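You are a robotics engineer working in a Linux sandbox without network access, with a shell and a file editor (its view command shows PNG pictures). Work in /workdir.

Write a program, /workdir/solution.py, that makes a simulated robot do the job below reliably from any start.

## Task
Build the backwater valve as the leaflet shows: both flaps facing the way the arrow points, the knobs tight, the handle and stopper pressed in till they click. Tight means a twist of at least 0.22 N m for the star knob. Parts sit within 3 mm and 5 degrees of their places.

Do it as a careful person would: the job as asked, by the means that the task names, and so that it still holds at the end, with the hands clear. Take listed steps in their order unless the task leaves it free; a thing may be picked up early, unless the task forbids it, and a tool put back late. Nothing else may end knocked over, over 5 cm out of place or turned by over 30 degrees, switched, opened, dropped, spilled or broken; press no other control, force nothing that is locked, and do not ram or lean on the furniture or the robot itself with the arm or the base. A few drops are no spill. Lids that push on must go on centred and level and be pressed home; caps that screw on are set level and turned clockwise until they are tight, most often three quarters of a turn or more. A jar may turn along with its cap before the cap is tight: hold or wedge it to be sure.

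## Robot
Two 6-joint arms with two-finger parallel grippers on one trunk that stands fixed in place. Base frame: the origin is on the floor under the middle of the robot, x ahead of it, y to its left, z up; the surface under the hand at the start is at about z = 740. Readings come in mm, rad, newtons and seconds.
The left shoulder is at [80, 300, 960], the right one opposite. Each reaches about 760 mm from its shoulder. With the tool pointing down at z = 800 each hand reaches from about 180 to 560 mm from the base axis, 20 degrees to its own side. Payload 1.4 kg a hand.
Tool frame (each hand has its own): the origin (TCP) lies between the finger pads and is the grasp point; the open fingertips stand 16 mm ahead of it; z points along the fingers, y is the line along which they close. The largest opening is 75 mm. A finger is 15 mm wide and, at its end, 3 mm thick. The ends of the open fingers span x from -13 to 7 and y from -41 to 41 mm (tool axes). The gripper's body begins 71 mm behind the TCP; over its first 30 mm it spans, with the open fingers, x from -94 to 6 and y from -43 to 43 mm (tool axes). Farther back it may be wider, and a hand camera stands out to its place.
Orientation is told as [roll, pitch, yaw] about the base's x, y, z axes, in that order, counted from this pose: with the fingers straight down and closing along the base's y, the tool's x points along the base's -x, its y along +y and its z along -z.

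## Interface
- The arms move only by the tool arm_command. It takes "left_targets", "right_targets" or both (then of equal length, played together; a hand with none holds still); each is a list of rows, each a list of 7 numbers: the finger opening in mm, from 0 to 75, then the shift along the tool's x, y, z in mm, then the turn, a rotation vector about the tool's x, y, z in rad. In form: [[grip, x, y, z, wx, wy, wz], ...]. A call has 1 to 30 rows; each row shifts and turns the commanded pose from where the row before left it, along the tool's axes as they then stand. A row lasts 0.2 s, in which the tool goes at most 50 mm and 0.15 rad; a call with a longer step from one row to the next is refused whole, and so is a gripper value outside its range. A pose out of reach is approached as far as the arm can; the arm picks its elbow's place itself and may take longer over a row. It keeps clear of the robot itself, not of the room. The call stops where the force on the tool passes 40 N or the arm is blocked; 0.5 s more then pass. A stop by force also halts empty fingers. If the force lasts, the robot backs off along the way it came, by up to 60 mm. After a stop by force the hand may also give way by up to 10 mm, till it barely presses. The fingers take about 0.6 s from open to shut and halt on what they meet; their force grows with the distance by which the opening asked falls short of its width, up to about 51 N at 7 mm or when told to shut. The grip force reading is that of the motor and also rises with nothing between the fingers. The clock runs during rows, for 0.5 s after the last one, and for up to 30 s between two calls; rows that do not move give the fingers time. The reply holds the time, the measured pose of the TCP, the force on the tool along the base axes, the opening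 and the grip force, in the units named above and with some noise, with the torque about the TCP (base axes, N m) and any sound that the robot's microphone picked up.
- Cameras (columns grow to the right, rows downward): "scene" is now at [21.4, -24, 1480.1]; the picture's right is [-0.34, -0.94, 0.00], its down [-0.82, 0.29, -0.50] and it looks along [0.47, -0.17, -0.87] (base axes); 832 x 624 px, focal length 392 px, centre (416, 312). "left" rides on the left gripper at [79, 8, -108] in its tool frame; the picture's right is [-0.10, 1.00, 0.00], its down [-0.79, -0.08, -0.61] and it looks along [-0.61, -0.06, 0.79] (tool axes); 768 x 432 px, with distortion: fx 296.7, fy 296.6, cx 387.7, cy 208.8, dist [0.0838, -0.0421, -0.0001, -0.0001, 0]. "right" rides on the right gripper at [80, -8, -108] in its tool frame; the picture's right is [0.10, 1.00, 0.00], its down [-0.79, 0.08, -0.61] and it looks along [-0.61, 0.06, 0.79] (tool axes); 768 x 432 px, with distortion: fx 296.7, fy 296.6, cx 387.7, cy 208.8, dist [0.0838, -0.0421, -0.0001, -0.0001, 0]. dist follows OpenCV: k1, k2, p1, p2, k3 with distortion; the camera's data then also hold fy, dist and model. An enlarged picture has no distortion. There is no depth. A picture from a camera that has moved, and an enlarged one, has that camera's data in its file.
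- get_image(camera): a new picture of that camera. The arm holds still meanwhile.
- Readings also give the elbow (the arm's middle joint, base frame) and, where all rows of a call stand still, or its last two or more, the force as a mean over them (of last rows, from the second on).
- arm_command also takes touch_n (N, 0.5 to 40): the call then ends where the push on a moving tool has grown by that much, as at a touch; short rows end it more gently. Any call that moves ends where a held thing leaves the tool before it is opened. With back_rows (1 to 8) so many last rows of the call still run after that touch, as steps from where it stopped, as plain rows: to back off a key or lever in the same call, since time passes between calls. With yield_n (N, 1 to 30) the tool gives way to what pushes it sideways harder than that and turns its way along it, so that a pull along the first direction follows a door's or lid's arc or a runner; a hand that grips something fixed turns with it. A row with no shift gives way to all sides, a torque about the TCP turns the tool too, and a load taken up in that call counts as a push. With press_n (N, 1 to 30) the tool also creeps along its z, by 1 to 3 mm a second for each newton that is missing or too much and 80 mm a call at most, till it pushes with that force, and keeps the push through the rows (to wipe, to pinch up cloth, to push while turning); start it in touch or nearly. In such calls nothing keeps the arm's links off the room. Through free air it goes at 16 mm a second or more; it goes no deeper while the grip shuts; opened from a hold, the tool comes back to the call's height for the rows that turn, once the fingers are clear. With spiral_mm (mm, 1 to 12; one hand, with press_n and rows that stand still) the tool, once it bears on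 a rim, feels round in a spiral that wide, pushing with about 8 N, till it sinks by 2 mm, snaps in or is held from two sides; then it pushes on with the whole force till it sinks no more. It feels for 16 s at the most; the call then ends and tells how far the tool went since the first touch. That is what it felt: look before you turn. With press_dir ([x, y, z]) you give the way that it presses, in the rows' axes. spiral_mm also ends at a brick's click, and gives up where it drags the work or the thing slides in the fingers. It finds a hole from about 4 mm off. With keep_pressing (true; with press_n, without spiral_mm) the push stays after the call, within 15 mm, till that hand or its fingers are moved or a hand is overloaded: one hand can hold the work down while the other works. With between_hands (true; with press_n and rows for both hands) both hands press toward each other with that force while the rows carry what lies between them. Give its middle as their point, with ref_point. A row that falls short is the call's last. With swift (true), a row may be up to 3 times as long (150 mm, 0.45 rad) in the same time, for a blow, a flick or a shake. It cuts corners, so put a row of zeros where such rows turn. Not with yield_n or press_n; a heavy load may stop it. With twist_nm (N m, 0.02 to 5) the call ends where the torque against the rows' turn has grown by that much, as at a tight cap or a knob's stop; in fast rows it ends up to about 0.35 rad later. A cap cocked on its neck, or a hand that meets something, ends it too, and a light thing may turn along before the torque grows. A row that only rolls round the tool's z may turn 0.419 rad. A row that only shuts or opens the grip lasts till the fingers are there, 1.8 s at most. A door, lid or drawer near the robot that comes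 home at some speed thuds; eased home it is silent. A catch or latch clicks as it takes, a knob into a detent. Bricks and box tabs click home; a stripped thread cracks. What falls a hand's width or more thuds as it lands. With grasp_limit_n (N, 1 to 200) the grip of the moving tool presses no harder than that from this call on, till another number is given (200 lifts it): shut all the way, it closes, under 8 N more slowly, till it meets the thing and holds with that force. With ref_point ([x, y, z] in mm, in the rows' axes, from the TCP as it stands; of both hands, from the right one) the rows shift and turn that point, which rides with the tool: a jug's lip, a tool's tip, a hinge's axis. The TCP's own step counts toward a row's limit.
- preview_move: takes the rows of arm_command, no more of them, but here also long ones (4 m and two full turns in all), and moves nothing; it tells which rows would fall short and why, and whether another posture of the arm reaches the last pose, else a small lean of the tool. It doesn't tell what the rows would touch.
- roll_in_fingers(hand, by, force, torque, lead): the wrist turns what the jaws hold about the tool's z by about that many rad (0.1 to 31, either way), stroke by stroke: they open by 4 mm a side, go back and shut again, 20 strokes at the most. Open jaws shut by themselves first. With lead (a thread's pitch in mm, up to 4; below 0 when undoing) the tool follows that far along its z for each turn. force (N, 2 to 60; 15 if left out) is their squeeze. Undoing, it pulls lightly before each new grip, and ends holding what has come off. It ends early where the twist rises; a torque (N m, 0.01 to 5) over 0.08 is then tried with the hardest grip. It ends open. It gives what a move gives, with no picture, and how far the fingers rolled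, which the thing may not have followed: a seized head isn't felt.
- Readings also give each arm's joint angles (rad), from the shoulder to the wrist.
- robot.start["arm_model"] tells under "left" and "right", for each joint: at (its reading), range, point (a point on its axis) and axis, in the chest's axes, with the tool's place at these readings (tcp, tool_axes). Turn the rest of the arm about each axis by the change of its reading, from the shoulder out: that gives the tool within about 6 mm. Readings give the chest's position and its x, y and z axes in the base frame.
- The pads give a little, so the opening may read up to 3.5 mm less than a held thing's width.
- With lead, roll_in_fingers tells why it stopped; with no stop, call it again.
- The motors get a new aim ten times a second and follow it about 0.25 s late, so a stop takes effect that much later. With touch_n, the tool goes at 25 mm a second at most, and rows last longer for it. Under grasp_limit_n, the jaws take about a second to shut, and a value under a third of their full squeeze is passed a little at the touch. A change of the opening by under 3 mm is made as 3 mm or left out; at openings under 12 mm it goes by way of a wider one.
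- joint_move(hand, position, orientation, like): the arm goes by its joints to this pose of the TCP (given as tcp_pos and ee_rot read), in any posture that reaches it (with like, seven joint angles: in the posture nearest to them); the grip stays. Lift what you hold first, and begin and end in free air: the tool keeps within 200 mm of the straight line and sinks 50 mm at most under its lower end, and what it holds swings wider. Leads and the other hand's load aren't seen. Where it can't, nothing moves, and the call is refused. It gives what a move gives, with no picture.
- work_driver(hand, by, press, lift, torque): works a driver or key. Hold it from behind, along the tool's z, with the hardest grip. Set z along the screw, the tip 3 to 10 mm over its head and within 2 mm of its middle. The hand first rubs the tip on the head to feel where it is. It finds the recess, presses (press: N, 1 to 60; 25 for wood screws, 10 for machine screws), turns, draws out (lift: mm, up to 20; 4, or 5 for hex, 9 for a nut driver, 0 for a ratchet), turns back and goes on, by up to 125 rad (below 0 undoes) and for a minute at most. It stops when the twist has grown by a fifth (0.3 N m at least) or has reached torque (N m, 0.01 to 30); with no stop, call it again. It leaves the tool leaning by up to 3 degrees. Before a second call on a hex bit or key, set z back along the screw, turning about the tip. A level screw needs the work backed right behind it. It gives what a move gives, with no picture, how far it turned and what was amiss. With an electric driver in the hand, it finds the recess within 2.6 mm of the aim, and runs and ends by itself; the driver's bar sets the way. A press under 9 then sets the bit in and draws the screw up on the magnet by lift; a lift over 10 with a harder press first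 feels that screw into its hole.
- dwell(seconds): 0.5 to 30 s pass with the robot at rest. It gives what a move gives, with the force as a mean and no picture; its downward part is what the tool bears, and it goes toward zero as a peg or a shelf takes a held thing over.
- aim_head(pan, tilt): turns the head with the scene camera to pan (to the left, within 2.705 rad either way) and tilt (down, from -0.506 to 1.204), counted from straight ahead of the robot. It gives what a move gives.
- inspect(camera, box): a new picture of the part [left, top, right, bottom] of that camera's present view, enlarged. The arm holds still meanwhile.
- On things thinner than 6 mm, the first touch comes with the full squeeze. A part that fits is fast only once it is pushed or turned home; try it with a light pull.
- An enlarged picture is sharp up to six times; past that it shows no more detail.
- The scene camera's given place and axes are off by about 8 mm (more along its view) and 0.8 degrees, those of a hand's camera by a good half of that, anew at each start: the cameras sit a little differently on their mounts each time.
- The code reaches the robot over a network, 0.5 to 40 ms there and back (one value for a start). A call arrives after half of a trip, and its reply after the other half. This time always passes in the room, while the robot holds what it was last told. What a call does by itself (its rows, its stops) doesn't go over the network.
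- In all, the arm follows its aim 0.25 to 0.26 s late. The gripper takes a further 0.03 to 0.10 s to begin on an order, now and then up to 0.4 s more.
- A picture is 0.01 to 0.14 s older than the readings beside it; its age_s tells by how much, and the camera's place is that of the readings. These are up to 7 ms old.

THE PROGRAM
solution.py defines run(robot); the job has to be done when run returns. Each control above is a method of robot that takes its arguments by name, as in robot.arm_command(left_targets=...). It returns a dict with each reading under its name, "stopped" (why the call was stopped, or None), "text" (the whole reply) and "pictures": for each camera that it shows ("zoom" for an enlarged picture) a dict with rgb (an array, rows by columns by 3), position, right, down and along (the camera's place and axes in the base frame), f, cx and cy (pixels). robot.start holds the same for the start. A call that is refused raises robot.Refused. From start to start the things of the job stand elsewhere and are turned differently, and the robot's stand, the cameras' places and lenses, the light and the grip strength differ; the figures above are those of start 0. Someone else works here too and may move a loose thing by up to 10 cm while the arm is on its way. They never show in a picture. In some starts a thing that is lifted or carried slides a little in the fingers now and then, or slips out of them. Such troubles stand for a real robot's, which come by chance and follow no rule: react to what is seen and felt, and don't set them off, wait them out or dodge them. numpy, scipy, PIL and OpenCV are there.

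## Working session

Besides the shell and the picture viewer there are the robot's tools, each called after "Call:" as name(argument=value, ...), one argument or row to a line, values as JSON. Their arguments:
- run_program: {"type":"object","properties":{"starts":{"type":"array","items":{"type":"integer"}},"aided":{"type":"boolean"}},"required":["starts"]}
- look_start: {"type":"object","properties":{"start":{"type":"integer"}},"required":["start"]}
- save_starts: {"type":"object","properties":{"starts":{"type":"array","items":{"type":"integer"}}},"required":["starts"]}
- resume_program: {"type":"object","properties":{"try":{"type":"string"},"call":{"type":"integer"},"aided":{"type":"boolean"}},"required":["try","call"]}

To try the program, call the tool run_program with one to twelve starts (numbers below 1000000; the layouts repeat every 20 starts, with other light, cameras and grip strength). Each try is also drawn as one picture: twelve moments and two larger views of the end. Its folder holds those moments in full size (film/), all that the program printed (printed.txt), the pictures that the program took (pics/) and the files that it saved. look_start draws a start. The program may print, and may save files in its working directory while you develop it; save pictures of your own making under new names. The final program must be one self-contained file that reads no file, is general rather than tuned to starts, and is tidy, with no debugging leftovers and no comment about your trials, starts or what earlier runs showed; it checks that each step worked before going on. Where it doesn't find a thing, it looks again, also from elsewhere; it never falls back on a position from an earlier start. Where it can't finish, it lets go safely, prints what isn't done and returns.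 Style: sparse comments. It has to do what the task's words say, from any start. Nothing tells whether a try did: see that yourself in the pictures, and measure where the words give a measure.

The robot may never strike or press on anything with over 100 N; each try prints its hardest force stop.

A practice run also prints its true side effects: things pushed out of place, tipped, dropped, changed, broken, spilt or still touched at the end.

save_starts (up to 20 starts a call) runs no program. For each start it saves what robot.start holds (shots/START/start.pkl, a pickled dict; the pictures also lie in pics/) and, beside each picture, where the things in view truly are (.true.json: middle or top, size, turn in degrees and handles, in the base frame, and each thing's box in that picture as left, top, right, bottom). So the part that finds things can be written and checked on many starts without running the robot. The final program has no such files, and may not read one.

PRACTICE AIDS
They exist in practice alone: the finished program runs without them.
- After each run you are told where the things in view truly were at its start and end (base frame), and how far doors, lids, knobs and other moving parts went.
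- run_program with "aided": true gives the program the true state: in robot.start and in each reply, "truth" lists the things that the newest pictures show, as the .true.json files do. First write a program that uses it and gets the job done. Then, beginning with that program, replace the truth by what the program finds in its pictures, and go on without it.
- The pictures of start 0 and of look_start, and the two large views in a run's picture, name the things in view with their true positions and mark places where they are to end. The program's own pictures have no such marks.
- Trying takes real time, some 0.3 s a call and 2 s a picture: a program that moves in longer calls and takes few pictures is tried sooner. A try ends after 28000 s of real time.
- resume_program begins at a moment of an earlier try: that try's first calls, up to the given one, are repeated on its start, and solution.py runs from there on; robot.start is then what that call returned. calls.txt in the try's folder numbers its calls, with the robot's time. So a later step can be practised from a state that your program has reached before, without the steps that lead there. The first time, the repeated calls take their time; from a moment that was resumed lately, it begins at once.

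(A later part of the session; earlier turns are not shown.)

```bash
cd /workdir && cat src/act.py src/dev.py dv.py
```

```text
# ---------------------------------------------------------------- handling things

ARM_SLOP, GRASP_SLOP = vec(2, 2, 2, 0.006, 0.006, 0.006), vec(2.5, 0.7, 2.5, 0.02, 0.06, 0.02)
HEAD_SURE = stiffness((0.3, 0.3, 0.3, 0.001, 0.001, 0.001))


def corners_of(thing):
    return apply(thing.T, np.concatenate(thing.shape.corners))


def in_series(*infos):
    """The information that is left when the errors of several measurements add up."""
    return np.linalg.inv(sum(np.linalg.inv(info + stiffness((100, 100, 100, 1, 1, 1))) for info in infos))


def sideways_doubt(info, points, centre):
    """How far (mm, one sigma) these points may be off sideways."""
    J = np.array([np.r_[axis, np.cross(p - centre, axis)] for p in points for axis in np.eye(3)[:2]])
    return math.sqrt(((J @ np.linalg.inv(info)) * J).sum(1).max())


class Hands(Bench):
    def spot(self, arm, thing, loose, mm=14):
        """Fits a thing that this hand does not hold in its view."""
        view = arm.look(corners_of(thing), mm).without(thing.name)
        fit = find_edges(thing.shape, thing.T, [view], loose)
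        self.note("spot", view, thing.shape, fit, thing.T, loose)
        if fit.support < 0.35:
            raise Trouble(f"the {thing.name} is not where it was")
        return fit.T

    def regard(self, arm, view):
        """Finds how the held thing sits in the fingers."""
        thing, tool = arm.held, arm.place()
        view, grip = view.without(thing.name), apply(tool, TIPS)
        loose = stiffness(GRASP_SLOP, tool[:3, :3])
        fit = find_edges(thing.shape, tool @ arm.taken, [view], loose, grip)
        self.note("held", view, thing.shape, fit, tool @ arm.taken, loose)
        if fit.support > 0.3:
            thing.T, arm.grasp = fit.T, inv(tool) @ fit.T
        return fit.info * (fit.support > 0.3) + loose

    def set_by_valve(self, arm, view, centre):
        """Corrects an arm, and its view, by how the valve shows; returns how sure that is."""
        seen = view.without(*self.built)
        prior = stiffness(ARM_SLOP) if arm.sure is None else arm.sure
        fit = find_edges(self.valve, self.body.T, [seen], prior, centre)
        self.note("valve", seen, self.valve, fit, self.body.T, prior)
        if fit.support < 0.45:
            return prior
        change = self.body.T @ inv(fit.T)
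        view.T, arm.local = change @ view.T, change @ arm.local
        return fit.info + stiffness(ARM_SLOP)

    def gauge(self, arm, focus, watcher=None):
        """Finds where the held thing truly is against the valve; focus is the points to look at."""
        thing, centre = arm.held, apply(arm.place(), TIPS)
        view = arm.look(focus, 45)
        in_hand = self.regard(arm, view)
        at_valve = self.set_by_valve(arm, view, centre)
        T, info = arm.place() @ arm.grasp, in_series(in_hand, at_valve)
        thing.T = T
        for camera in (watcher, self.head):
            if camera and camera.sight().without(thing.name).information(thing.shape, T, centre).any():
                view = camera.look(focus, 60)
                sure = HEAD_SURE
                if camera is watcher:
                    sure = watcher.sure = self.set_by_valve(watcher, view, centre)
                fit = find_edges(thing.shape, thing.T, [view.without(thing.name)], in_series(info, sure) / 2, centre, spacing=4)
                self.note("watch" if camera is watcher else "top", view.without(thing.name), thing.shape, fit, thing.T, in_series(info, sure) / 2)
                if fit.support > 0.4:
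                    thing.T, info = fit.T, info + in_series(fit.info, sure)
        slid_by = np.linalg.solve(in_hand, in_series(in_hand, at_valve) @ twist_between(T, thing.T, centre))
        arm.grasp = arm.taken = inv(arm.place()) @ twisted(T, slid_by, centre)
        arm.local = thing.T @ inv(arm.place() @ arm.grasp) @ arm.local
        return info

    def post_watcher(self, arm, poses, focus):
        """Sends the free hand to where its camera best adds to this one's view of the held thing."""
        watcher, thing, centre = self.other(arm), arm.held, apply(arm.place(), TIPS)
        slop, own = stiffness(ARM_SLOP), arm.sight()

        def information(view, known=0):
            return in_series(view.without(thing.name).information(thing.shape, thing.T, centre) + known,
                             view.without(*self.built).information(self.valve, self.body.T, centre) + slop)

        known = information(own, stiffness(GRASP_SLOP, arm.place()[:3, :3]))
        obstacles = self.obstacles(watcher) + [b for P in poses for b in arm.bodies(arm.joints_for(P @ inv(arm.grasp))[0], OPEN)]
        options = itertools.islice(self.viewpoints(watcher, focus.mean(0), (170, 340), (0.1, 0.95), obstacles, 45), 50)
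        rated = [(sideways_doubt(known + information(watcher.sight(watcher.place(q) @ watcher.mount)), corners_of(thing), centre), q) for q in options]
        print('   watcher', sideways_doubt(known, corners_of(thing), centre), np.sort([r for r, _ in rated])[:5], len(rated))
        for _, q in sorted(rated, key=lambda r: r[0])[:3]:
            try:
                watcher.travel(q, 40)
                return watcher
            except Trouble:
                pass

    def reach_to(self, arm, T, speed=25.0):
        stop = arm.glide(T, speed, touch_n=14)
        arm.settle(T)
        self.say(arm, "reach", stop)

    def clasp(self, arm, thing, grip):
        arm.fingers(0)
        self.say(arm, "clasp")
        if not -6 < arm.opening - grip.width < 3:
            arm.fingers(grip.opening)
            raise Trouble(f"the {thing.name} was not gripped")
        arm.held, arm.hold = thing, grip
        seen = inv(arm.place()) @ thing.T
        ideal = inv(grip.T)
        x = twist_between(ideal, seen, TIPS) * vec(1, 0, 1, 0, 1, 0)
        arm.grasp = arm.taken = twisted(ideal, x, TIPS)

    def unhand(self, arm, spare=10.0):
        arm.held = None
        arm.fingers(arm.hold.width + spare)

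    def take(self, thing, arm, grip):
        self.other(arm).retire()
        arm.fingers(grip.opening)
        arm.travel(backed(thing.T @ grip.T))
        for by in (25, 0):
            thing.T = self.spot(arm, thing, [8, 8, 2.5, 0.008, 0.008, 0.1])
            self.reach_to(arm, backed(thing.T @ grip.T, by), 60 if by else 25)
        self.clasp(arm, thing, grip)
        self.say(arm, "lift", arm.glide(shifted(arm.place(), kind_of(thing.shape).lift * UP), 50))
        self.regard(arm, arm.look(corners_of(thing), 10))

    def lay(self, arm, P):
        thing = arm.held
        arm.travel(shifted(P, kind_of(thing.shape).lift * UP) @ inv(arm.grasp))
        self.regard(arm, arm.look(corners_of(thing), 10))
        arm.glide(shifted(P, 6 * UP) @ inv(arm.grasp))
        self.say(arm, "lay", arm.glide(shifted(P, -3 * UP) @ inv(arm.grasp), 12, touch_n=8))
        self.unhand(arm)
        thing.T = P
        arm.glide(backed(arm.place(), 50))
        thing.T = self.spot(arm, thing, [8, 8, 2.5, 0.008, 0.008, 0.1])

    def hand_over(self, giver, P, taker, grip):
        thing = giver.held
        giver.travel(P @ inv(giver.grasp))
        self.regard(giver, giver.look(corners_of(thing), 10))
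        taker.fingers(grip.opening)
        taker.travel(backed(thing.T @ grip.T, 60, 0))
        for by in (25, 0):
            taker.local = thing.T @ inv(self.spot(taker, thing, [5, 5, 5, 0.02, 0.02, 0.02])) @ taker.local
            self.reach_to(taker, backed(thing.T @ grip.T, by, 0), 60 if by else 25)
        self.clasp(taker, thing, grip)
        self.unhand(giver)
        self.say(giver, "back", giver.glide(backed(giver.place(), 60, 0)))
        giver.retire()
        self.regard(taker, taker.look(corners_of(thing), 10))

    def bring(self, thing, goals):
        """Gets the thing into a hold from which it can reach a goal; returns the arm and that goal's poses."""
        for _ in range(8):
            plan = Planner(self, thing, goals).solve()
            self.tell(plan)
            (what, *step), arm = plan[0], next((a for a in self.arms if a.held is thing), None)
            if what == "put":
                return arm, step[0]
            if what == "take":
                self.take(thing, *step)
            elif what == "lay":
                self.lay(arm, *step)
            else:
                self.hand_over(arm, *step)
        raise Trouble(f"no good hold on the {thing.name}")

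    def line_up(self, arm, P, focus, watcher, lead):
        """Brings the held thing to P; lead is its points that go in first."""
        for _ in range(3):
            arm.glide(P @ inv(arm.grasp))
            arm.settle(P @ inv(arm.grasp), 0.8, apply(arm.grasp, lead))
            before = apply(arm.held.T, lead)
            info = self.gauge(arm, focus, watcher)
            change = np.abs(apply(arm.held.T, lead) - before)[:, :2].max()
            self.say(arm, "line up", (round(change, 2), round(sideways_doubt(info, before, apply(arm.place(), TIPS)), 2)))
            if change < 0.6:
                break
        arm.glide(P @ inv(arm.grasp))
        self.say(arm, "settled", arm.settle(P @ inv(arm.grasp), 0.45, apply(arm.grasp, lead), 10))


# ================================================================ DEV ONLY
import pickle, os, time, traceback
np.set_printoptions(precision=2, suppress=True, linewidth=190)
SAVED = {}
def truth_things(reply):
    out = {}
    t = reply.get("truth") or []
    if isinstance(t, dict): t = t.get("things", [])
    for e in t: out.setdefault(e["name"], []).append(e)
    return out
def body_from_block(b):
    y = rad(b['yaw']); return pose(vec(*b['centre'][:2], 890) + rz(y + math.pi / 2) @ vec(155, 250, 0), rz(y))
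def keep(tag, view, **kw):
    k = len(SAVED); SAVED[k] = tag
    v = copy.copy(view); v.tone = None; v.blocks = {}
    pickle.dump(dict(tag=tag, rgb=view.rgb, T=view.T, f=view.f, c=view.c, **kw), open(f"v{k:03d}_{tag}.pkl", "wb"))
def overlay(name, view, items, sp=4):
    im = view.rgb.copy()
    for k, (s, T) in enumerate(items):
        _, uv, _ = view.edges_of(s, T, sp)
        for u, v in uv: im[int(round(v)), int(round(u))] = [(0, 255, 0), (0, 255, 255), (255, 0, 255)][k % 3]
    cv2.imwrite(f"{name}.jpg", im[..., ::-1], [cv2.IMWRITE_JPEG_QUALITY, 93])
def fmt(x): return np.r_[x[:3], np.degrees(x[3:])]
class Pk(pickle.Pickler):
    def persistent_id(s, o):
        if o is s.robot: return 'robot'
        if isinstance(o, (Shape, type)):
            for n, v in globals().items():
                if v is o: return n
class Un(pickle.Unpickler):
    def persistent_load(s, n): return s.robot if n == 'robot' else globals()[n]
def checkpoint(c, tag):
    with open(f'state_{c.calls}.pkl', 'wb') as f:
        p = Pk(f); p.robot = c.robot; p.dump(c)
    print(f'=== CHECKPOINT {tag} call {c.calls} real {time.time() - T0:.0f}s')
def restore(robot, path):
    u = Un(open(path, 'rb')); u.robot = robot; c = u.load(); c.shots = 0; CELL.append(c)
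    return c
T0 = time.time(); VERBOSE = True; CELL = []
def desc(p):
    def g(a, x):
        z = x.T[:3, 2]; return f"{a.name[0].upper()}w{x.width}({np.round(apply(x.T,(0,0,14))).astype(int).tolist()} {deg(math.acos(max(-1, min(1, -z[2])))):.0f})".replace(', ', ',')
    return ' '.join(g(s[1], s[2]) if s[0] == 'take' else f"lay{np.round(s[1][:2,3])}" if s[0] == 'lay' else f"PASS t{deg(tilt_of(s[1])):.0f} " + g(s[2], s[3]) if s[0] == 'pass' else 'put%.0f' % (s[1][-1][2, 3] - 890) for s in p)
TRUE_NAMES = {'steel gate': 'steel flap gate', 'black gate': 'black flap gate', 'lid': 'backwater valve lid', 'gasket': 'lid gasket', 'stopper': 'test stopper', 'handle': 'locking handle', 'knob': 'star knob'}
class Dev:
    calls = shots = 0
    log = []
    truth = None
    def call(c, tool, **kw):
        c.calls += 1
        r = super().call(tool, **kw); c.reply = {k: v for k, v in r.items() if k != 'pictures'}
        if r.get('truth'): c.truth = truth_things(r)
        t = r['text']
        for line in t.split('\n'):
            if any(w in line.lower() for w in ('sound', 'heard', 'click', 'thud')) and 'no sound' not in line.lower(): print('   SOUND', c.calls, line[:200])
        return r
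    def say(c, arm, tag, reply=None):
        print(f'[{c.calls}] {arm.name[0]} {tag}', 'at', apply(inv(c.body.T), arm.place()[:3, 3]).round(1), 'lag', (arm.read[:3, 3] - arm.aim[:3, 3]).round(1), 'open', arm.opening, 'F', arm.force, 'Tq', arm.torque, '' if reply is None else str(reply)[:70])
        if c.log and VERBOSE: print('        settle', *c.log)
        c.log.clear()
    def note(c, tag, view, shape, fit, prior, loose=None):
        c.shots += 1
        print(f'   {c.calls:03d}_{tag} sup {fit.support:.2f} n {fit.count} moved', fmt(twist_between(prior, fit.T, fit.centre)).round(1))
        overlay(f'o{c.calls:03d}_{tag}', view, [(shape, fit.T)])
        v = copy.copy(view); v.tone = v.free = None; v.maps = {}; v.rgb = cv2.imencode('.png', view.rgb)[1]
        with open(f'n{c.calls:03d}_{tag}.pkl', 'wb') as f:
            p = Pk(f); p.robot = c.robot; p.dump(dict(view=v, shape=shape, fit=fit, prior=prior, loose=loose))
    def tell(c, plan): print('PLAN', desc(plan))
    def free_places(s, thing):
        if thing.shape is GATE: return []
        out = []; obs = s.obstacles(without=[thing]); rng = np.random.default_rng(0)
        for _ in range(4000):
            p = apply(s.body.T, (rng.uniform(-600, 560), rng.uniform(-350, 200), 0)); P = turned(thing.T, rz(rng.uniform(0, 6.283)), thing.T[:3, 3]); P[:2, 3] = p[:2]; P[2, 3] += TABLE - corners_of(thing)[:, 2].min()
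            if min(np.linalg.norm(p[:2] - a.kin.base[:2]) for a in s.arms) > 620: continue
            pts = apply(P, thing.shape.cloud); l = apply(inv(s.body.T), pts)
            if l[:, 1].min() > -260 and l[:, 1].max() < 220 and min(sh.clearance(apply(inv(T), pts)) for sh, T in obs) > 18: out.append(P)
            if len(out) >= 500: break
        return out
    def free_air(s, n): return np.random.default_rng(0).uniform((300, -200, 980), (520, 200, 1150), (n, 3))
    def where(c, name):
        r = c.call('get_image', camera='scene')
        print('   TRUE', name, [(apply(inv(c.body.T) @ c.W, vec(*t['centre'])).round(1), round(deg(wrap(rad(t['yaw']) - yaw_of(inv(c.W) @ c.body.T)))), t.get('tilt')) for t in truth_things(r).get(TRUE_NAMES[name], [])])
class DevCell(Dev, Hands): pass
def dev_setup(robot, hands=("left", "right")):
    c = DevCell(robot); TR = truth_things(robot.start); c.valve = BODY; c.built = ['body']; CELL.append(c)
    for a in c.arms: a.glide(shifted(a.place(), vec(-40, 0, 130)), 200)
    for a in c.arms: a.retire()
    TR.update(truth_things(c.call('get_image', camera='scene')))
    Bt = body_from_block(TR['lever block'][0]); c.anchor(Bt); c.W = W = c.body.T @ inv(Bt)
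    def P(t, z): return W @ pose((*t['centre'][:2], z), rz(rad(t['yaw'])))
    for n, m, s, z in (('steel flap gate', 'steel gate', GATE, 750), ('black flap gate', 'black gate', GATE, 750), ('backwater valve lid', 'lid', LID, 740), ('lid gasket', 'gasket', GASKET, 756),
                    ('lever block', 'block', BLOCK, 740), ('gate rack', 'rack', RACK, 740), ('gasket rest', 'rest', REST, 740), ('test stopper', 'stopper', STOPPER, 740)):
        c.things[m] = Thing(m, s, P(TR[n][0], z) @ pose((-4 * (s is GATE), 0, 0)))
    for k, t in enumerate(TR['star knob']): c.things[f'knob {k}'] = Thing(f'knob {k}', KNOB, P(t, 740))
    t = TR['locking handle'][0]; R = rz(rad(t['yaw'])) @ rx(rad(t['tilt']))
    c.things['handle'] = Thing('handle', HANDLE, W @ pose(vec(*t['centre']) - R @ vec(0, 0, 29), R))
    for a in c.arms:
        if a.name in hands: c.calibrate(a); a.retire()
    return c
def run(robot):
    try: main(robot)
    except Exception:
        print(traceback.format_exc()[-700:]); checkpoint(CELL[-1], 'crash')
def noted(path):
    u = Un(open(path, 'rb')); u.robot = None; d = u.load(); v = d['view']; rgb = cv2.imdecode(v.rgb, 1)
    d['view'] = View(dict(rgb=rgb, f=v.f, cx=v.c[0] + .5, cy=v.c[1] + .5), v.T); d['view'].blocks = v.blocks
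    return d
import json,glob,pickle,os,sys,time
from scipy.optimize import least_squares
exec(''.join(open(f'/workdir/src/{n}.py').read() for n in os.environ.get('MODS','geo vis parts hand arm').split()))
from PIL import Image
np.set_printoptions(precision=2,suppress=True,linewidth=170)
def load(path):
    path=path[:-4] if path.endswith('.png') else path
    p=json.load(open(path+'.json'));p['rgb']=np.array(Image.open(path+'.png').convert('RGB'));return p
def draw(view,items,scale=1,sp=3):
    im=cv2.resize(view.rgb,None,fx=scale,fy=scale,interpolation=cv2.INTER_CUBIC)
    for k,(s,T) in enumerate(items):
        _,uv,_=view.edges_of(s,T,sp)
        for u,v in (uv+.5)*scale-.5:
            im[int(round(v)):int(round(v))+1+(scale>1),int(round(u)):int(round(u))+1+(scale>1)]=[(0,255,0),(0,255,255),(255,0,255),(0,80,255)][k%4]
    return im
def show(ims,out='/workdir/tmp/a.jpg',cols=2,scale=1):
    w=max(i.shape[1] for i in ims);h=max(i.shape[0] for i in ims)
    m=np.zeros((h*((len(ims)+cols-1)//cols),w*min(cols,len(ims)),3),np.uint8)
    for j,i in enumerate(ims): m[j//cols*h:j//cols*h+i.shape[0],j%cols*w:j%cols*w+i.shape[1]]=i
    if scale!=1: m=cv2.resize(m,None,fx=scale,fy=scale,interpolation=cv2.INTER_AREA)
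    Image.fromarray(m).save(out,quality=93,subsampling=0)

def kept(run,tag):
    out=[]
    for f in sorted(glob.glob(f'/workdir/runs/{run}*/v*_{tag}.pkl')):
        d=pickle.load(open(f,'rb'));d['view']=View(dict(rgb=d['rgb'],f=d['f'],cx=d['c'][0]+.5,cy=d['c'][1]+.5),d['T']);out.append(d)
    return out
def fmt(x): return np.r_[x[:3],np.degrees(x[3:])]

def refine(make,p0,sig,data,iters=4,reach=5,floor=.12,shared=None,quiet=False):
    """data: dicts view,T,prior,loose,centre(opt),arg(opt). Joint fit of shape parameters and poses."""
    p=np.array(p0,float);p0=p.copy();n=len(p)
    for it in range(iters):
        H=np.diag(1/np.array(sig,float)**2);b=H@(p0-p);rr=[];cache={}
        for d in data:
            v=d['view'];arg=d.get('arg',())
            if arg not in cache: cache[arg]=[make(p,*arg)]+[make(p+np.eye(n)[k]*.02,*arg) for k in range(n)]
            Ss=cache[arg];S=Ss[0];c=apply(d['T'],d.get('anchor',np.zeros(3)))
            f=fit_edges(S,d['T'],[v],d['loose'],reach if it else 2*reach,c,d['prior'],3);T=d['T']=f.T;d['support']=f.support;c=f.centre
            eye=apply(inv(T),v.T[:3,3]);Ls=[s.segments(eye) for s in Ss];L=Ls[0]
            ln=np.linalg.norm(v.project(apply(T,L[:,1]))-v.project(apply(T,L[:,0])),axis=1).clip(0,2000);tot=np.r_[0,np.cumsum(ln+1e-9)];at=np.arange(1.5,tot[-1],3.)
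            k=np.searchsorted(tot,at)-1;s=((at-tot[k])/(tot[k+1]-tot[k]))[:,None]
            pts=lambda L:L[k,0]*(1-s)+L[k,1]*s
            P=pts(L);ok=~S.hides(P,eye)&v.sees(apply(T,P));k,s=k[ok],s[ok];W=apply(T,pts(L));uv=v.project(W)
            if len(k)<10: continue
            t=v.project(W+.01*(L[k,1]-L[k,0])@T[:3,:3].T)-uv;t/=np.linalg.norm(t,axis=1)[:,None];nn=t[:,::-1]*(1,-1)
            g=v.contrast(uv,nn,reach+1);a,bb,cc=g[:,:-2],g[:,1:-1],g[:,2:]
            sc=np.where((bb>=a)&(bb>cc),bb,0)*np.exp(-.5*(np.arange(-reach,reach+1)/(.7*reach))**2);m=sc.argmax(1);i=np.arange(len(m))
            r=-(m-reach+.5*(a-cc)[i,m]/np.minimum((a-2*bb+cc)[i,m],-1e-6));w=(sc[i,m]>floor*.5)*strength(bb[i,m])/(1+(r/1.5)**2)/1.5**2
            Jp=np.array([((v.project(apply(T,pts(Lk)))-uv)*nn).sum(1)/.02 for Lk in Ls[1:]]).T;Jx=jacobian(v,W,nn,c)
            st=np.diag(1/np.array(d['loose'],float)**2);A=Jx.T@(w[:,None]*Jx)+st;Bm=Jp.T@(w[:,None]*Jx);gx=Jx.T@(w*r)-st@twist_between(T,d['prior'],c)
            H+=Jp.T@(w[:,None]*Jp)-Bm@np.linalg.solve(A,Bm.T);b-=Jp.T@(w*r)-Bm@np.linalg.solve(A,gx);rr.append(r[w>.02])
        p=p+np.linalg.solve(H,b)
    if not quiet: print('mad %.2f'%np.median(abs(np.concatenate(rr))),'support',np.array([d['support'] for d in data][:12]),'\n p',p,'\n sd',np.sqrt(np.diag(np.linalg.inv(H))))
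    return p
```

```bash
cd /workdir && cat tmp/e4.py tmp/e6.py tmp/e7.py tmp/e8.py; cat tmp/plantest.py; cat tmp/lay.py; ls tmp runs
```

```text
def main(robot):
    c = dev_setup(robot); checkpoint(c, "setup")
    at = lambda x, y, z, a=0: c.body.T @ pose((x, y, z), rz(a))
    for name, x in zip(('steel gate', 'black gate'), SLOTS):
        t = c.things[name]
        arm, poses = c.bring(t, [((z + 130) / 40, [at(x, 0, 12), at(x, 0, -50), at(x, 0, z)]) for z in (-130, -120, -110, -100, -90)])
        checkpoint(c, name + ' held')
        arm.travel(shifted(poses[0], 10 * UP) @ inv(arm.grasp))
        focus = apply(c.body.T, [(x, -70, -10), (x, 70, -10), (x, 0, 120)])
        w = c.post_watcher(arm, poses, focus)
        c.line_up(arm, shifted(poses[0], -4 * UP), focus, w, np.array([(0, -62, 0), (0, 62, 0), (0, 0, 40)]))
        c.where(name)
        for z in np.r_[-10, -25, -60, poses[-1][2, 3] - FLANGE]:
            stop = arm.glide(at(x, 0, z) @ inv(arm.grasp), 20, touch_n=12)
            c.say(arm, f'down {z}', stop); print(fmt(twist_between(at(x, 0, z), t.T, apply(t.T, (0, 0, 0)))))
        c.where(name)
        if stop: return
        c.unhand(arm); t.T = at(x, 0, FLOOR)
        arm.glide(backed(arm.place(), 50)); w.retire(); arm.retire()
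        c.where(name)
        checkpoint(c, name + ' in')
def main(robot):
    global VERBOSE; VERBOSE = False
    c = restore(robot, '/workdir/runs/012_start2/state_203.pkl')
    at = lambda x, y, z, a=0: c.body.T @ pose((x, y, z), rz(a))
    holes = np.array([(x, y, 0) for x, y in STUDS])
    for name, goals in (('gasket', [(0, [at(0, 0, 35, a), at(0, 0, 8.5, a)]) for a in (0, math.pi)]), ('lid', [(0, [at(0, 0, 35), at(0, 0, 3)])])):
        t = c.things[name]
        arm, poses = c.bring(t, goals)
        checkpoint(c, name + ' held')
        arm.travel(shifted(poses[0], 10 * UP) @ inv(arm.grasp))
        focus = apply(c.body.T, holes + (0, 0, 15))
        w = c.post_watcher(arm, poses, focus)
        c.line_up(arm, shifted(poses[0], -10 * UP), focus, w, holes)
        c.where(name)
        for P in (shifted(poses[0], -22 * UP), poses[-1]):
            stop = arm.glide(P @ inv(arm.grasp), 15, touch_n=10)
            c.say(arm, f'down', stop); print(fmt(twist_between(P, t.T, apply(t.T, (0, 0, 0)))))
        c.gauge(arm, focus, w); print(fmt(twist_between(P, t.T, apply(t.T, (0, 0, 0)))))
        c.where(name)
        c.unhand(arm); t.T = shifted(poses[-1], -8.5 * UP * (name == 'gasket'))
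        arm.glide(backed(arm.place(), 50)); w.retire(); arm.retire()
        c.where(name)
        c.valve = Shape().add(c.valve).add(t.shape, inv(c.body.T) @ t.T)
        checkpoint(c, name + ' in')
def main(robot):
    global VERBOSE; VERBOSE = False
    c = restore(robot, '/workdir/runs/013_start2/state_350.pkl'); c.built = ['body', 'gasket', 'lid']
    for a in c.arms: a.sure = None
    at = lambda x, y, z, a=0: c.body.T @ pose((x, y, z), rz(a))
    def true_knob(x, y):
        r = c.call('inspect', camera='scene', box=c.head.box(apply(c.body.T, [(x, y, 20)]), 60)); out = []
        for t in truth_things(r).get('star knob', []):
            p = apply(inv(c.body.T) @ c.W, vec(*t['centre']))
            if np.hypot(p[0] - x, p[1] - y) < 60: out.append((p.round(1), t['yaw'], t.get('tilt')))
        return out
    for name, (x, y) in (('knob 2', (97, -77)),):
        t = c.things[name]
        arm, poses = c.bring(t, [(0, [at(x, y, 35, a), at(x, y, 15, a), at(x, y, 15, a - FIFTH)]) for a in angles(0, 350, 10)])
        checkpoint(c, name + ' held')
        arm.travel(shifted(poses[0], 10 * UP) @ inv(arm.grasp))
        focus = apply(c.body.T, [(x, y, 0), (x, y, 50)])
        w = c.post_watcher(arm, poses, focus)
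        P = shifted(poses[0], -11 * UP)
        c.line_up(arm, P, focus, w, np.array([(0, 0, 0), (0, 0, 12.)]))
        print('lean', deg(math.acos(-arm.place()[2, 2])), true_knob(x, y))
        checkpoint(c, name + ' over')
        stop = arm.glide(shifted(P, -12 * UP) @ inv(arm.grasp), 10, touch_n=5)
        c.say(arm, 'down', stop); print(fmt(twist_between(P, t.T, t.T[:3, 3])), true_knob(x, y))
        c.gauge(arm, focus, w); print(fmt(twist_between(P, t.T, t.T[:3, 3])))
        axis, start = apply(c.body.T, (x, y, 0)), arm.aim_for(shifted(P, (t.T[2, 3] - P[2, 3] - 2) * UP) @ inv(arm.grasp))
        T0 = shifted(P, (t.T[2, 3] - P[2, 3] - 2) * UP) @ inv(arm.grasp)
        for k in range(12):
            T = shifted(T0, -0.25 * k * UP); arc = [arm.aim_for(turned(T, rz(-FIFTH * s), axis)) for s in np.linspace(0, 1, 10)]
            stop = arm.send(arc[1:] + arc[-1:]); c.say(arm, f'stroke {k}', stop); print('    ', true_knob(x, y))
            if stop: break
            arm.held = None; arm.fingers(50); arm.send(arc[::-1][1:] + arc[:1]); arm.fingers(0); c.say(arm, 'regrip')
        checkpoint(c, name + ' started')
def main(robot):
    global VERBOSE; VERBOSE = False
    c = restore(robot, '/workdir/runs/014_start2/state_464.pkl'); arm = c.arms[0]; w = c.arms[1]
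    at = lambda x, y, z, a=0: c.body.T @ pose((x, y, z), rz(a))
    def true(name, x, y):
        r = c.call('inspect', camera='scene', box=c.head.box(apply(c.body.T, [(x, y, 20)]), 60)); out = []
        for t in truth_things(r).get(TRUE_NAMES[name], []):
            p = apply(inv(c.body.T) @ c.W, vec(*t['centre']))
            if np.hypot(p[0] - x, p[1] - y) < 60: out.append((p.round(1), t['yaw'], t.get('tilt')))
        return out
    x, y = 97, -77; axis = apply(c.body.T, (x, y, 0)); T0 = arm.place(); tight = False
    for k in range(24):
        T = shifted(T0, -0.25 * k * UP); arc = [arm.aim_for(turned(T, rz(-FIFTH * s), axis)) for s in np.linspace(0, 1, 10)]
        stop = arm.send(arc[1:] + arc[-1:], twist_nm=0.25)
        print(k, 'z %.1f' % (arm.place()[2, 3] - FLANGE), 'turned %.0f' % deg(rotvec(arm.place() @ inv(T))[2]), 'Tq', arm.torque, 'F', arm.force, 'open', arm.opening, stop)
        if stop:
            print(true('knob', x, y)); T = arm.place()
            for j in range(1, 9):
                arm.send([arm.aim_for(turned(T, rz(-0.06 * j), axis))] * 4)
                print('   more', j, 'turned %.1f' % deg(rotvec(arm.place() @ inv(T))[2]), 'Tq', arm.torque, 'F', arm.force, 'open', arm.opening)
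                if arm.torque[2] > 0.8: break
            print(true('knob', x, y)); arm.aim = arm.read; break
        arm.fingers(50); arm.send(arc[::-1][1:] + arc[:1]); arm.fingers(0)
    arm.fingers(52); arm.glide(backed(arm.place(), 50)); c.things['knob 2'].T = at(x, y, 11); w.retire(); arm.retire(); print(true('knob', x, y))
    checkpoint(c, 'knob done')
    for name, x, seat, turns in (('stopper', TEST, 11.5, angles(0, 345, 15)), ('handle', LOCK, -8, (0, math.pi))):
        t = c.things[name]
        arm, poses = c.bring(t, [(0, [at(x, 0, 35, a), at(x, 0, seat, a)]) for a in turns])
        arm.travel(shifted(poses[0], 10 * UP) @ inv(arm.grasp))
        focus = apply(c.body.T, [(x, 0, 10), (x, 0, 80)])
        w = c.post_watcher(arm, poses, focus)
        P = shifted(poses[0], -8 * UP)
        c.line_up(arm, P, focus, w, np.array([(0, 0, 0), (0, 0, 12.)]))
        print('lean', deg(math.acos(-arm.place()[2, 2])), true(name, x, 0))
        checkpoint(c, name + ' over')
        stop = arm.glide(shifted(poses[-1], -3 * UP) @ inv(arm.grasp), 10, touch_n=6)
        c.say(arm, 'down', stop); print(fmt(twist_between(poses[-1], t.T, t.T[:3, 3])), true(name, x, 0))
        for f in (10, 18, 26, 30):
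            down = arm.read[:3, :3].T @ -UP
            stop = arm.send([arm.aim] * 12, press_n=f, press_dir=[float(v) for v in down]); arm.aim = arm.read
            print(c.reply['text'].split('time_s')[0][:250]); c.say(arm, f'press {f}', stop); print(fmt(twist_between(poses[-1], t.T, t.T[:3, 3])), true(name, x, 0))
        c.unhand(arm); arm.glide(backed(arm.place(), 50)); w.retire(); arm.retire(); print(true(name, x, 0)); t.T = poses[-1]
        checkpoint(c, name + ' done')
import os,sys;os.environ['MODS']='geo vis parts hand arm cal plan'
exec(open('/workdir/dv.py').read());exec(open('/workdir/tmp/lay.py').read().replace('from geo import *',''))
class R: start=pickle.load(open('/workdir/shots/2/start.pkl','rb'))
class C(Bench):
    def free_places(s,thing):
        if thing.shape is GATE: return []
        out=[];obs=s.obstacles(without=[thing]);rng=np.random.default_rng(0)
        for _ in range(4000):
            p=apply(s.body.T,(rng.uniform(-600,560),rng.uniform(-350,200),0));P=turned(thing.T,rz(rng.uniform(0,6.283)),thing.T[:3,3]);P[:2,3]=p[:2];P[2,3]-=16*(thing.shape is GASKET)
            if min(np.linalg.norm(p[:2]-a.kin.base[:2]) for a in s.arms)>620: continue
            pts=apply(P,thing.shape.cloud);l=apply(inv(s.body.T),pts)
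            if l[:,1].min()>-360 and l[:,1].max()<220 and min(sh.clearance(apply(inv(T),pts)) for sh,T in obs)>18: out.append(P)
            if len(out)>=500: break
        return out
    def free_air(s,n): return np.random.default_rng(0).uniform((300,-200,980),(520,200,1150),(n,3))
def cell(i):
    c=C(R);L=LAY[i];c.body=c.things['body']=Thing('body',BODY,L['body'])
    for n,m,s,z in (('steel flap gate','steel gate',GATE,750),('black flap gate','black gate',GATE,750),('backwater valve lid','lid',LID,740),('lid gasket','gasket',GASKET,756),('lever block','block',BLOCK,740),('test stopper','stopper',STOPPER,740)):
        if n in L: c.things[m]=Thing(m,s,P(L[n][0],z))
    for g in ('steel gate','black gate'): c.things[g].T=c.things[g].T@pose((-4,0,0))
    c.things['rest']=Thing('rest',REST,shifted(c.things['gasket'].T,-16*UP));c.things['rack']=Thing('rack',RACK,c.things['steel gate'].T@pose((-35,0,-10)))
    for k,t in enumerate(L['star knob']): c.things[f'knob {k}']=Thing(f'knob {k}',KNOB,P(t,740))
    t=L['locking handle'][0];Rr=rz(rad(t['yaw']))@rx(rad(t['tilt']));c.things['handle']=Thing('handle',HANDLE,pose(vec(*t['centre'])-Rr@vec(0,0,29),Rr))
    return c
def desc(p):
    def g(a,x):
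        z=x.T[:3,2];return f"{a.name[0].upper()}w{x.width}({np.round(apply(x.T,(0,0,14))).astype(int).tolist()} {deg(math.acos(-z[2])):.0f})".replace(', ',',')
    o=[]
    for s in p:
        o.append(g(s[1],s[2]) if s[0]=='take' else f"lay{np.round(s[1][:2,3])}" if s[0]=='lay' else f"PASS t{deg(tilt_of(s[1])):.0f} "+g(s[2],s[3]) if s[0]=='pass' else 'put%.0f'%(s[1][-1][2,3]-890))
    return ' '.join(o)
def goals(c,name):
    B=c.body.T;at=lambda x,y,z,a=0:B@pose((x,y,z),rz(a))
    if 'gate' in name:
        x=SLOTS[name[0]=='b'];return [((z+130)/40,[at(x,0,12),at(x,0,-50),at(x,0,z)]) for z in (-130,-120,-110,-100,-90)]
    if name=='gasket': return [(0,[at(0,0,35,a),at(0,0,8.5,a)]) for a in (0,math.pi)]
    if name=='lid': return [(0,[at(0,0,35),at(0,0,3)])]
    if name=='handle': return [(0,[at(LOCK,0,33,a),at(LOCK,0,-8,a)]) for a in (0,math.pi)]
    if name=='stopper': return [(0,[at(TEST,0,35,a),at(TEST,0,11.5,a)]) for a in angles(0,345,15)]
    x,y=STUDS[int(name[-1])];return [(0,[at(x,y,35,a),at(x,y,15,a),at(x,y,15,a-.6)]) for a in angles(0,350,10)]
if __name__=='__main__':
  only=sys.argv[2].split(',') if len(sys.argv)>2 else None
  for i in (map(int,sys.argv[1].split(',')) if sys.argv[1]!='all' else LAY):
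    c=cell(i);print('--',i)
    for n in ['steel gate','black gate','gasket','lid']+[f'knob {k}' for k in range(4)]+['handle','stopper']:
        if n not in c.things: continue
        G=goals(c,n);t0=time.time()
        if not only or any(o in n for o in only):
            try: pl=Planner(c,c.things[n],G);p=pl.solve();print(f'  {n:10} {pl.total:.1f} {time.time()-t0:.1f}s',desc(p))
            except Trouble as e: print(f'  {n:10} FAIL {time.time()-t0:.1f}s pick',np.isfinite(pl.rest[0]).sum(),'put',np.isfinite(pl.put.min(0)).sum())
        c.things[n].T=G[0][1][-1]
        if n=='gasket': c.things[n].T=c.body.T
import sys,json,pickle,os; sys.path.insert(0,'/workdir/src')
from geo import *
np.set_printoptions(precision=1,suppress=True,linewidth=170)
LAY={}
for i in range(20):
    if not os.path.exists(f'/workdir/shots/{i}'): continue
    seen={}
    for c in ['scene','left','right']:
        for t in json.load(open(f'/workdir/shots/{i}/pics/000_{c}.true.json'))['things']:
            seen[(t['name'],tuple(t['centre']))]=t
    L={}
    for t in seen.values(): L.setdefault(t['name'],[]).append(t)
    b=L['lever block'][0];y=rad(b['yaw'])
    p=vec(*b['centre'][:2],890)+rz(y+math.pi/2)@vec(155,250,0)
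    L['body']=pose(p,rz(y));LAY[i]=L
st=pickle.load(open('/workdir/shots/0/start.pkl','rb'))
K={h:Kinematics(st,h) for h in ('left','right')}
def P(t,z): return pose((*t['centre'][:2],z),rz(rad(t['yaw'])))
def mg(h,Ts): return min(K[h].solve(T)[1] for T in Ts)
runs:
002_start1
003_start1
004_start2
005_start2
006_start0
006_start13
006_start14
006_start15
006_start4
006_start5
007_start2
008_start2
009_start2
010_start2
011_start2
012_start2
013_start2
014_start2
015_start2

tmp:
a.jpg
b.jpg
c.jpg
c5.pkl
cal1.pkl
cal1.py
cal2.py
cal3.py
e1.py
e2.py
e3.py
e4.py
e5.py
e6.py
e7.py
e8.py
exp.py
fing.pkl
fing.py
fitp.py
fitp2.py
fitp3.py
h1.py
lay.py
m0.jpg
m1.jpg
m2.jpg
m3.jpg
m4.jpg
meas.py
meas2.py
meas3.py
plan_all.txt
plantest.py
reach1.py
reach2.py
t.py
t1.py
```

```bash
cd /workdir && cat tmp/plan_all.txt | cut -c1-200 | head -220; ls runs/006_start0 | head -40; cat runs/006_start0/printed.txt | head -30
```

```text
-- 0
  steel gate 4.9 2.2s Lw44([-3,0,123] 30) PASS t49 Rw6([0,-41,97] 60) put-100
  black gate 5.0 1.7s Lw44([-4,0,124] 38) PASS t62 Rw6([0,-41,97] 60) put-100
  gasket     0.2 0.5s Rw26([0,77,-4] 0) put8
  lid        0.0 0.1s Rw14([-3,7,17] 30) put3
  knob 0     0.0 0.2s Rw36([0,-1,12] 52) put15
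  knob 1     0.0 0.1s Rw36([1,-1,11] 30) put15
  knob 2     FAIL 1.5s pick 0 put 120
  knob 3     0.0 0.3s Rw36([-1,0,12] 52) put15
  handle     3.3 3.5s Rw56([0,-3,50] 98) lay[ 272. -161.] Rw56([0,-3,47] 75) put-8
-- 1
  steel gate 5.2 2.0s Lw44([-5,0,125] 45) PASS t89 Rw6([0,-41,97] 60) put-100
  black gate 5.5 1.6s Lw44([-1,0,125] 82) PASS t58 Rw6([0,-41,97] 38) put-110
  gasket     0.2 0.1s Rw26([0,-77,0] 38) put8
  lid        0.0 0.0s Rw14([-3,10,18] 45) put3
  knob 0     0.0 0.0s Lw36([0,-1,12] 52) put15
  knob 1     0.0 0.0s Rw36([1,0,12] 38) put15
  knob 2     0.0 0.0s Rw36([0,-1,11] 30) put15
  knob 3     0.0 0.0s Lw36([-1,0,12] 52) put15
  handle     0.0 0.0s Rw56([0,3,42] 30) put-8
  stopper    0.0 0.0s Rw26([0,0,22] 38) put12
-- 2
  steel gate 4.5 2.1s Rw44([-7,0,125] 90) PASS t39 Lw6([0,-41,97] 60) put-100
  black gate 5.0 1.8s Lw44([-4,0,124] 38) PASS t62 Rw6([0,-41,97] 60) put-100
  gasket     0.2 0.2s Rw28([96,0,-1] 30) put8
  lid        2.0 1.3s Rw14([-3,-5,16] 23) lay[ 356. -560.] Rw14([-3,9,18] 38) put3
  knob 0     0.0 0.0s Lw36([-1,0,12] 52) put15
  knob 1     0.0 0.0s Rw36([0,0,12] 45) put15
  knob 2     0.0 0.0s Lw36([0,1,11] 30) put15
  knob 3     0.0 0.0s Lw36([0,0,12] 45) put15
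  handle     4.3 2.7s Rw22([0,-4,30] 68) lay[372. 139.] Lw56([0,-3,47] 75) put-8
  stopper    0.0 0.1s Lw26([0,0,22] 38) put12
-- 3
  steel gate 5.9 1.8s Lw44([-6,0,125] 60) PASS t89 Rw6([0,-41,97] 60) put-100
  black gate 5.5 1.8s Lw44([-1,0,125] 82) PASS t58 Rw6([0,-41,97] 38) put-110
  gasket     0.2 0.1s Lw26([0,77,0] 38) put8
  lid        0.0 0.0s Rw14([-3,10,18] 45) put3
  knob 0     0.0 0.0s Lw36([0,0,12] 45) put15
  knob 1     0.0 0.0s Rw36([0,0,12] 45) put15
  knob 2     0.0 0.0s Lw36([0,-2,10] 23) put15
  knob 3     0.0 0.0s Lw36([0,1,12] 38) put15
  handle     3.3 3.9s Rw56([0,-3,48] 98) lay[ 237. -492.] Rw56([0,-3,47] 75) put-8
  stopper    0.0 0.0s Rw26([0,0,23] 45) put12
-- 4
  steel gate 6.4 2.2s Lw44([-2,0,122] 15) PASS t52 Rw6([0,41,97] 90) PASS t76 Lw14([0,5,116] 30) put-130
  black gate 4.4 1.6s Lw14([0,-5,116] 30) PASS t83 Rw6([0,-41,97] 75) put-90
  gasket     0.2 0.2s Lw26([0,77,-1] 23) put8
  lid        FAIL 2.3s pick 0 put 74
  knob 0     0.0 0.3s Lw36([-1,0,12] 38) put15
  knob 1     0.0 0.0s Lw36([0,-2,10] 23) put15
  knob 2     0.0 0.0s Lw36([5,2,10] 15) put15
  handle     3.9 5.0s Lw22([0,-4,32] 90) lay[389.   8.] Rw56([0,-3,48] 90) put-8
  stopper    0.0 0.0s Lw26([0,0,23] 45) put12
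-- 5
  steel gate 5.5 1.8s Lw44([-6,0,125] 52) PASS t89 Rw6([0,-41,97] 60) put-100
  black gate 5.5 1.9s Lw44([-1,0,125] 82) PASS t58 Rw6([0,-41,97] 38) put-110
  gasket     0.2 0.1s Lw28([-96,0,1] 45) put8
  lid        0.0 0.0s Rw14([-3,9,18] 38) put3
  knob 0     0.0 0.1s Lw36([-1,0,12] 52) put15
  knob 1     0.0 0.0s Rw36([0,0,12] 45) put15
  knob 2     0.0 0.0s Lw36([0,-2,10] 23) put15
  knob 3     0.0 0.0s Rw36([2,2,10] 15) put15
  handle     1.3 0.2s Lw56([0,-2,46] 68) put-8
  stopper    0.0 0.1s Lw26([0,0,23] 45) put12
-- 6
  steel gate 5.0 2.0s Lw44([-4,0,124] 38) PASS t62 Rw6([0,-41,97] 60) put-100
  black gate 5.5 1.7s Lw44([-5,0,125] 45) PASS t89 Rw6([0,-41,97] 60) put-100
  gasket     0.2 0.2s Rw28([96,0,1] 45) put8
  lid        3.0 0.0s Rw36([-64,0,17] 45) put3
  knob 0     0.0 0.0s Rw36([0,1,12] 52) put15
  knob 1     0.0 0.0s Rw36([0,-1,12] 38) put15
  knob 2     0.0 0.0s Lw36([0,1,11] 30) put15
  knob 3     0.0 0.0s Rw36([2,-2,10] 15) put15
  handle     3.6 2.6s Rw56([0,0,48] 120) lay[ 325. -194.] Rw56([0,-3,47] 75) put-8
  stopper    0.0 0.0s Rw26([0,0,21] 30) put12
-- 8
  steel gate 5.0 1.7s Lw44([-4,0,124] 38) PASS t62 Rw6([0,-41,97] 60) put-100
  black gate 5.5 1.7s Lw44([-6,0,125] 52) PASS t89 Rw6([0,-41,97] 60) put-100
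  gasket     0.2 0.2s Rw28([96,0,-1] 30) put8
  lid        0.0 0.0s Rw14([-3,9,18] 38) put3
  knob 0     0.0 0.0s Lw36([0,0,12] 45) put15
  knob 1     0.0 0.0s Rw36([0,0,12] 45) put15
  knob 2     0.0 0.0s Lw36([2,1,10] 23) put15
  handle     3.4 7.9s Lw56([0,-3,50] 98) lay[455. 422.] Lw56([0,-3,48] 90) put-8
  stopper    0.0 0.2s Lw26([0,0,23] 52) put12
-- 9
  steel gate 5.2 1.8s Lw44([-5,0,125] 45) PASS t89 Rw6([0,-41,97] 60) put-100
  black gate 5.5 1.6s Lw44([-1,0,125] 82) PASS t58 Rw6([0,-41,97] 38) put-110
  gasket     0.2 0.1s Lw28([-96,0,0] 38) put8
  lid        5.0 1.4s Rw36([-64,0,14] 15) lay[ 473. -591.] Rw14([-3,9,18] 38) put3
  knob 0     0.0 0.0s Lw36([-1,0,12] 52) put15
  knob 1     0.0 0.0s Rw36([1,0,12] 38) put15
  knob 2     0.0 0.0s Lw36([0,-1,11] 30) put15
  knob 3     0.0 0.0s Lw36([-1,0,12] 52) put15
  handle     3.3 4.1s Rw56([0,-3,48] 98) lay[ 227. -137.] Rw56([0,-3,47] 75) put-8
  stopper    0.0 0.1s Lw26([0,0,23] 45) put12
-- 10
  steel gate 5.2 1.6s Lw44([-5,0,125] 45) PASS t89 Rw6([0,-41,97] 60) put-100
  black gate 5.5 1.6s Lw44([-1,0,125] 82) PASS t58 Rw6([0,-41,97] 38) put-110
  gasket     0.2 0.1s Lw28([-96,0,1] 45) put8
  lid        2.0 1.3s Rw14([-3,-5,16] 23) lay[ 356. -560.] Rw14([-3,9,18] 38) put3
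  knob 0     0.0 0.0s Lw36([0,0,12] 45) put15
  knob 1     0.0 0.0s Rw36([0,0,12] 45) put15
  knob 2     0.0 0.0s Lw36([0,1,12] 52) put15
  knob 3     0.0 0.0s Rw36([3,1,10] 15) put15
  handle     0.7 0.0s Rw56([0,-3,47] 75) put-8
  stopper    0.0 0.0s Rw26([0,0,23] 45) put12
-- 11
  steel gate 5.2 1.8s Lw44([-5,0,125] 45) PASS t89 Rw6([0,-41,97] 60) put-100
  black gate 5.5 1.6s Lw44([-1,0,125] 82) PASS t58 Rw6([0,-41,97] 38) put-110
  gasket     0.2 0.1s Lw28([-96,0,-1] 30) put8
  lid        0.0 0.0s Rw14([-3,10,18] 45) put3
  knob 0     0.0 0.0s Lw36([0,0,12] 45) put15
  knob 1     0.0 0.0s Rw36([0,0,12] 45) put15
  knob 2     0.0 0.1s Lw36([0,0,12] 45) put15
  knob 3     0.0 0.0s Lw36([0,1,12] 38) put15
  handle     3.3 5.9s Rw56([0,-3,50] 98) lay[ 371. -147.] Rw56([0,-3,47] 75) put-8
  stopper    0.0 0.0s Rw26([0,0,23] 45) put12
-- 12
  steel gate 0.2 0.0s Lw14([0,9,118] 60) put-120
  black gate 0.2 0.0s Lw14([0,10,118] 75) put-120
  gasket     0.2 0.1s Lw28([-96,0,0] 38) put8
  lid        2.0 1.3s Rw14([-3,-2,15] 8) lay[ 356. -610.] Rw14([-3,9,18] 38) put3
  knob 0     0.0 0.0s Lw36([0,1,12] 52) put15
  knob 1     0.0 0.0s Rw36([0,-1,12] 38) put15
  knob 2     0.0 0.0s Lw36([0,-2,10] 23) put15
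  knob 3     0.0 0.0s Lw36([0,1,12] 52) put15
  handle     3.6 3.0s Rw56([0,0,49] 82) lay[ 222. -469.] Rw56([0,-3,47] 75) put-8
  stopper    0.0 0.0s Rw26([0,0,22] 38) put12
-- 13
  steel gate 1.0 0.0s Lw6([0,-41,97] 8) put-130
  black gate 6.4 1.6s Lw44([-3,0,123] 23) PASS t52 Rw6([0,41,97] 90) PASS t76 Lw14([0,5,116] 30) put-130
  gasket     0.2 0.3s Lw28([-96,0,-3] 8) put8
  lid        0.0 0.0s Lw14([-3,5,16] 23) put3
  knob 0     0.0 0.2s Lw36([0,0,12] 45) put15
  knob 1     0.0 0.3s Lw36([0,0,12] 45) put15
  knob 2     0.0 0.0s Lw36([3,-4,10] 15) put15
  handle     4.1 1.8s Lw56([0,-1,48] 150) lay[317. 125.] Lw56([0,-3,47] 75) put-8
  stopper    0.0 0.0s Lw26([0,0,20] 15) put12
-- 14
  steel gate 6.4 1.4s Lw44([-3,0,123] 30) PASS t52 Rw6([0,41,97] 90) PASS t76 Lw14([0,5,116] 30) put-130
  black gate 6.4 1.5s Lw44([-4,0,124] 38) PASS t52 Rw6([0,41,97] 90) PASS t76 Lw14([0,5,116] 30) put-130
  gasket     0.2 0.3s Lw28([96,0,-1] 23) put8
  lid        0.0 0.0s Lw14([-3,7,17] 30) put3
  knob 0     0.0 0.0s Lw36([1,2,10] 23) put15
  knob 1     0.2 0.3s Lw36([0,0,12] 45) put15
  knob 2     FAIL 1.2s pick 0 put 100
  knob 3     0.0 0.0s Lw36([0,-3,9] 8) put15
  handle     0.7 0.0s Rw56([0,-3,47] 75) put-8
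  stopper    0.0 0.1s Lw26([0,0,21] 23) put12
-- 15
  steel gate 0.0 0.0s Rw44([-5,0,125] 45) put-130
  black gate 6.4 1.6s Rw44([-6,0,125] 68) PASS t63 Lw6([0,41,97] 23) PASS t83 Rw14([0,9,118] 60) put-130
  gasket     0.2 0.3s Rw28([96,0,-3] 8) put8
  lid        0.0 0.0s Rw14([-3,2,15] 8) put3
  knob 0     0.0 0.2s Rw36([0,1,12] 38) put15
  knob 1     0.0 0.0s Rw36([-3,-1,9] 8) put15
  knob 2     0.0 0.1s Rw36([-5,2,10] 15) put15
  handle     3.4 2.1s Rw56([0,-3,48] 98) lay[ 214. -599.] Rw56([0,-2,46] 60) put-8
  stopper    0.0 0.0s Rw26([0,0,20] 15) put12
-- 16
  steel gate 5.2 1.4s Lw44([-5,0,125] 45) PASS t89 Rw6([0,-41,97] 60) put-100
  black gate 5.5 1.4s Lw44([-1,0,125] 82) PASS t58 Rw6([0,-41,97] 38) put-110
  gasket     0.2 0.1s Lw28([-96,0,-1] 30) put8
  lid        0.1 0.0s Rw14([-3,10,18] 45) put3
  knob 0     0.0 0.0s Lw36([0,0,12] 45) put15
  knob 1     0.0 0.0s Rw36([0,0,12] 45) put15
  knob 2     0.0 0.1s Lw36([-1,1,11] 30) put15
  knob 3     0.0 0.0s Lw36([1,0,12] 38) put15
  handle     4.2 4.3s Lw22([0,-4,33] 135) lay[356. 232.] Lw56([0,-3,47] 75) put-8
  stopper    0.0 0.0s Rw26([0,0,23] 45) put12
-- 17
  steel gate 4.9 1.6s Lw44([-3,0,123] 30) PASS t49 Rw6([0,-41,97] 60) put-100
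  black gate 5.2 1.6s Lw44([-5,0,125] 45) PASS t89 Rw6([0,-41,97] 60) put-100
  gasket     0.2 0.1s Lw28([-96,0,1] 45) put8
  lid        0.0 0.0s Rw14([-3,9,18] 38) put3
  knob 0     0.0 0.0s Lw36([0,0,12] 45) put15
  knob 1     0.0 0.0s Rw36([0,0,12] 45) put15
  knob 2     0.0 0.0s Lw36([1,-2,10] 23) put15
  knob 3     0.0 0.0s Lw36([0,0,12] 45) put15
  handle     3.3 3.5s Rw56([0,-3,48] 98) lay[ 394. -594.] Rw56([0,-3,47] 75) put-8
  stopper    0.0 0.0s Rw26([0,0,23] 45) put12
-- 18
  steel gate 5.2 1.8s Lw44([-5,0,125] 45) PASS t89 Rw6([0,-41,97] 60) put-100
  black gate 5.5 1.6s Lw44([-1,0,125] 82) PASS t58 Rw6([0,-41,97] 38) put-110
  gasket     0.2 0.1s Rw28([96,0,1] 45) put8
  lid        2.5 1.4s Rw14([-3,0,14] 0) lay[ 406. -648.] Rw14([-3,9,18] 38) put3
  knob 0     0.0 0.0s Lw36([0,1,12] 52) put15
  knob 1     0.0 0.1s Rw36([1,0,12] 38) put15
  knob 2     0.0 0.0s Rw36([0,-1,11] 30) put15
  handle     3.4 7.9s Lw56([0,-2,51] 112) lay[448. 455.] Lw56([0,-3,48] 90) put-8
  stopper    0.0 0.0s Rw26([0,0,22] 38) put12
-- 19
  steel gate 5.2 1.8s Lw44([-5,0,125] 45) PASS t89 Rw6([0,-41,97] 60) put-100
  black gate 5.5 1.7s Lw44([-1,0,125] 82) PASS t58 Rw6([0,-41,97] 38) put-110
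  gasket     0.2 0.1s Lw28([-96,0,-1] 30) put8
  lid        0.0 0.0s Rw14([-3,10,18] 45) put3
  knob 0     0.0 0.1s Lw36([0,0,12] 45) put15
  knob 1     0.0 0.0s Rw36([0,0,12] 45) put15
  knob 2     0.0 0.0s Lw36([2,-1,10] 23) put15
  knob 3     0.0 0.0s Lw36([0,-1,12] 38) put15
  handle     3.9 3.2s Rw56([0,0,49] 60) lay[ 501. -486.] Rw56([0,-3,47] 75) put-8
  stopper    0.0 0.0s Lw26([0,0,21] 30) put12
calls.txt
film
film.png
pics
printed.txt
solution.py
v000_wide.pkl
```

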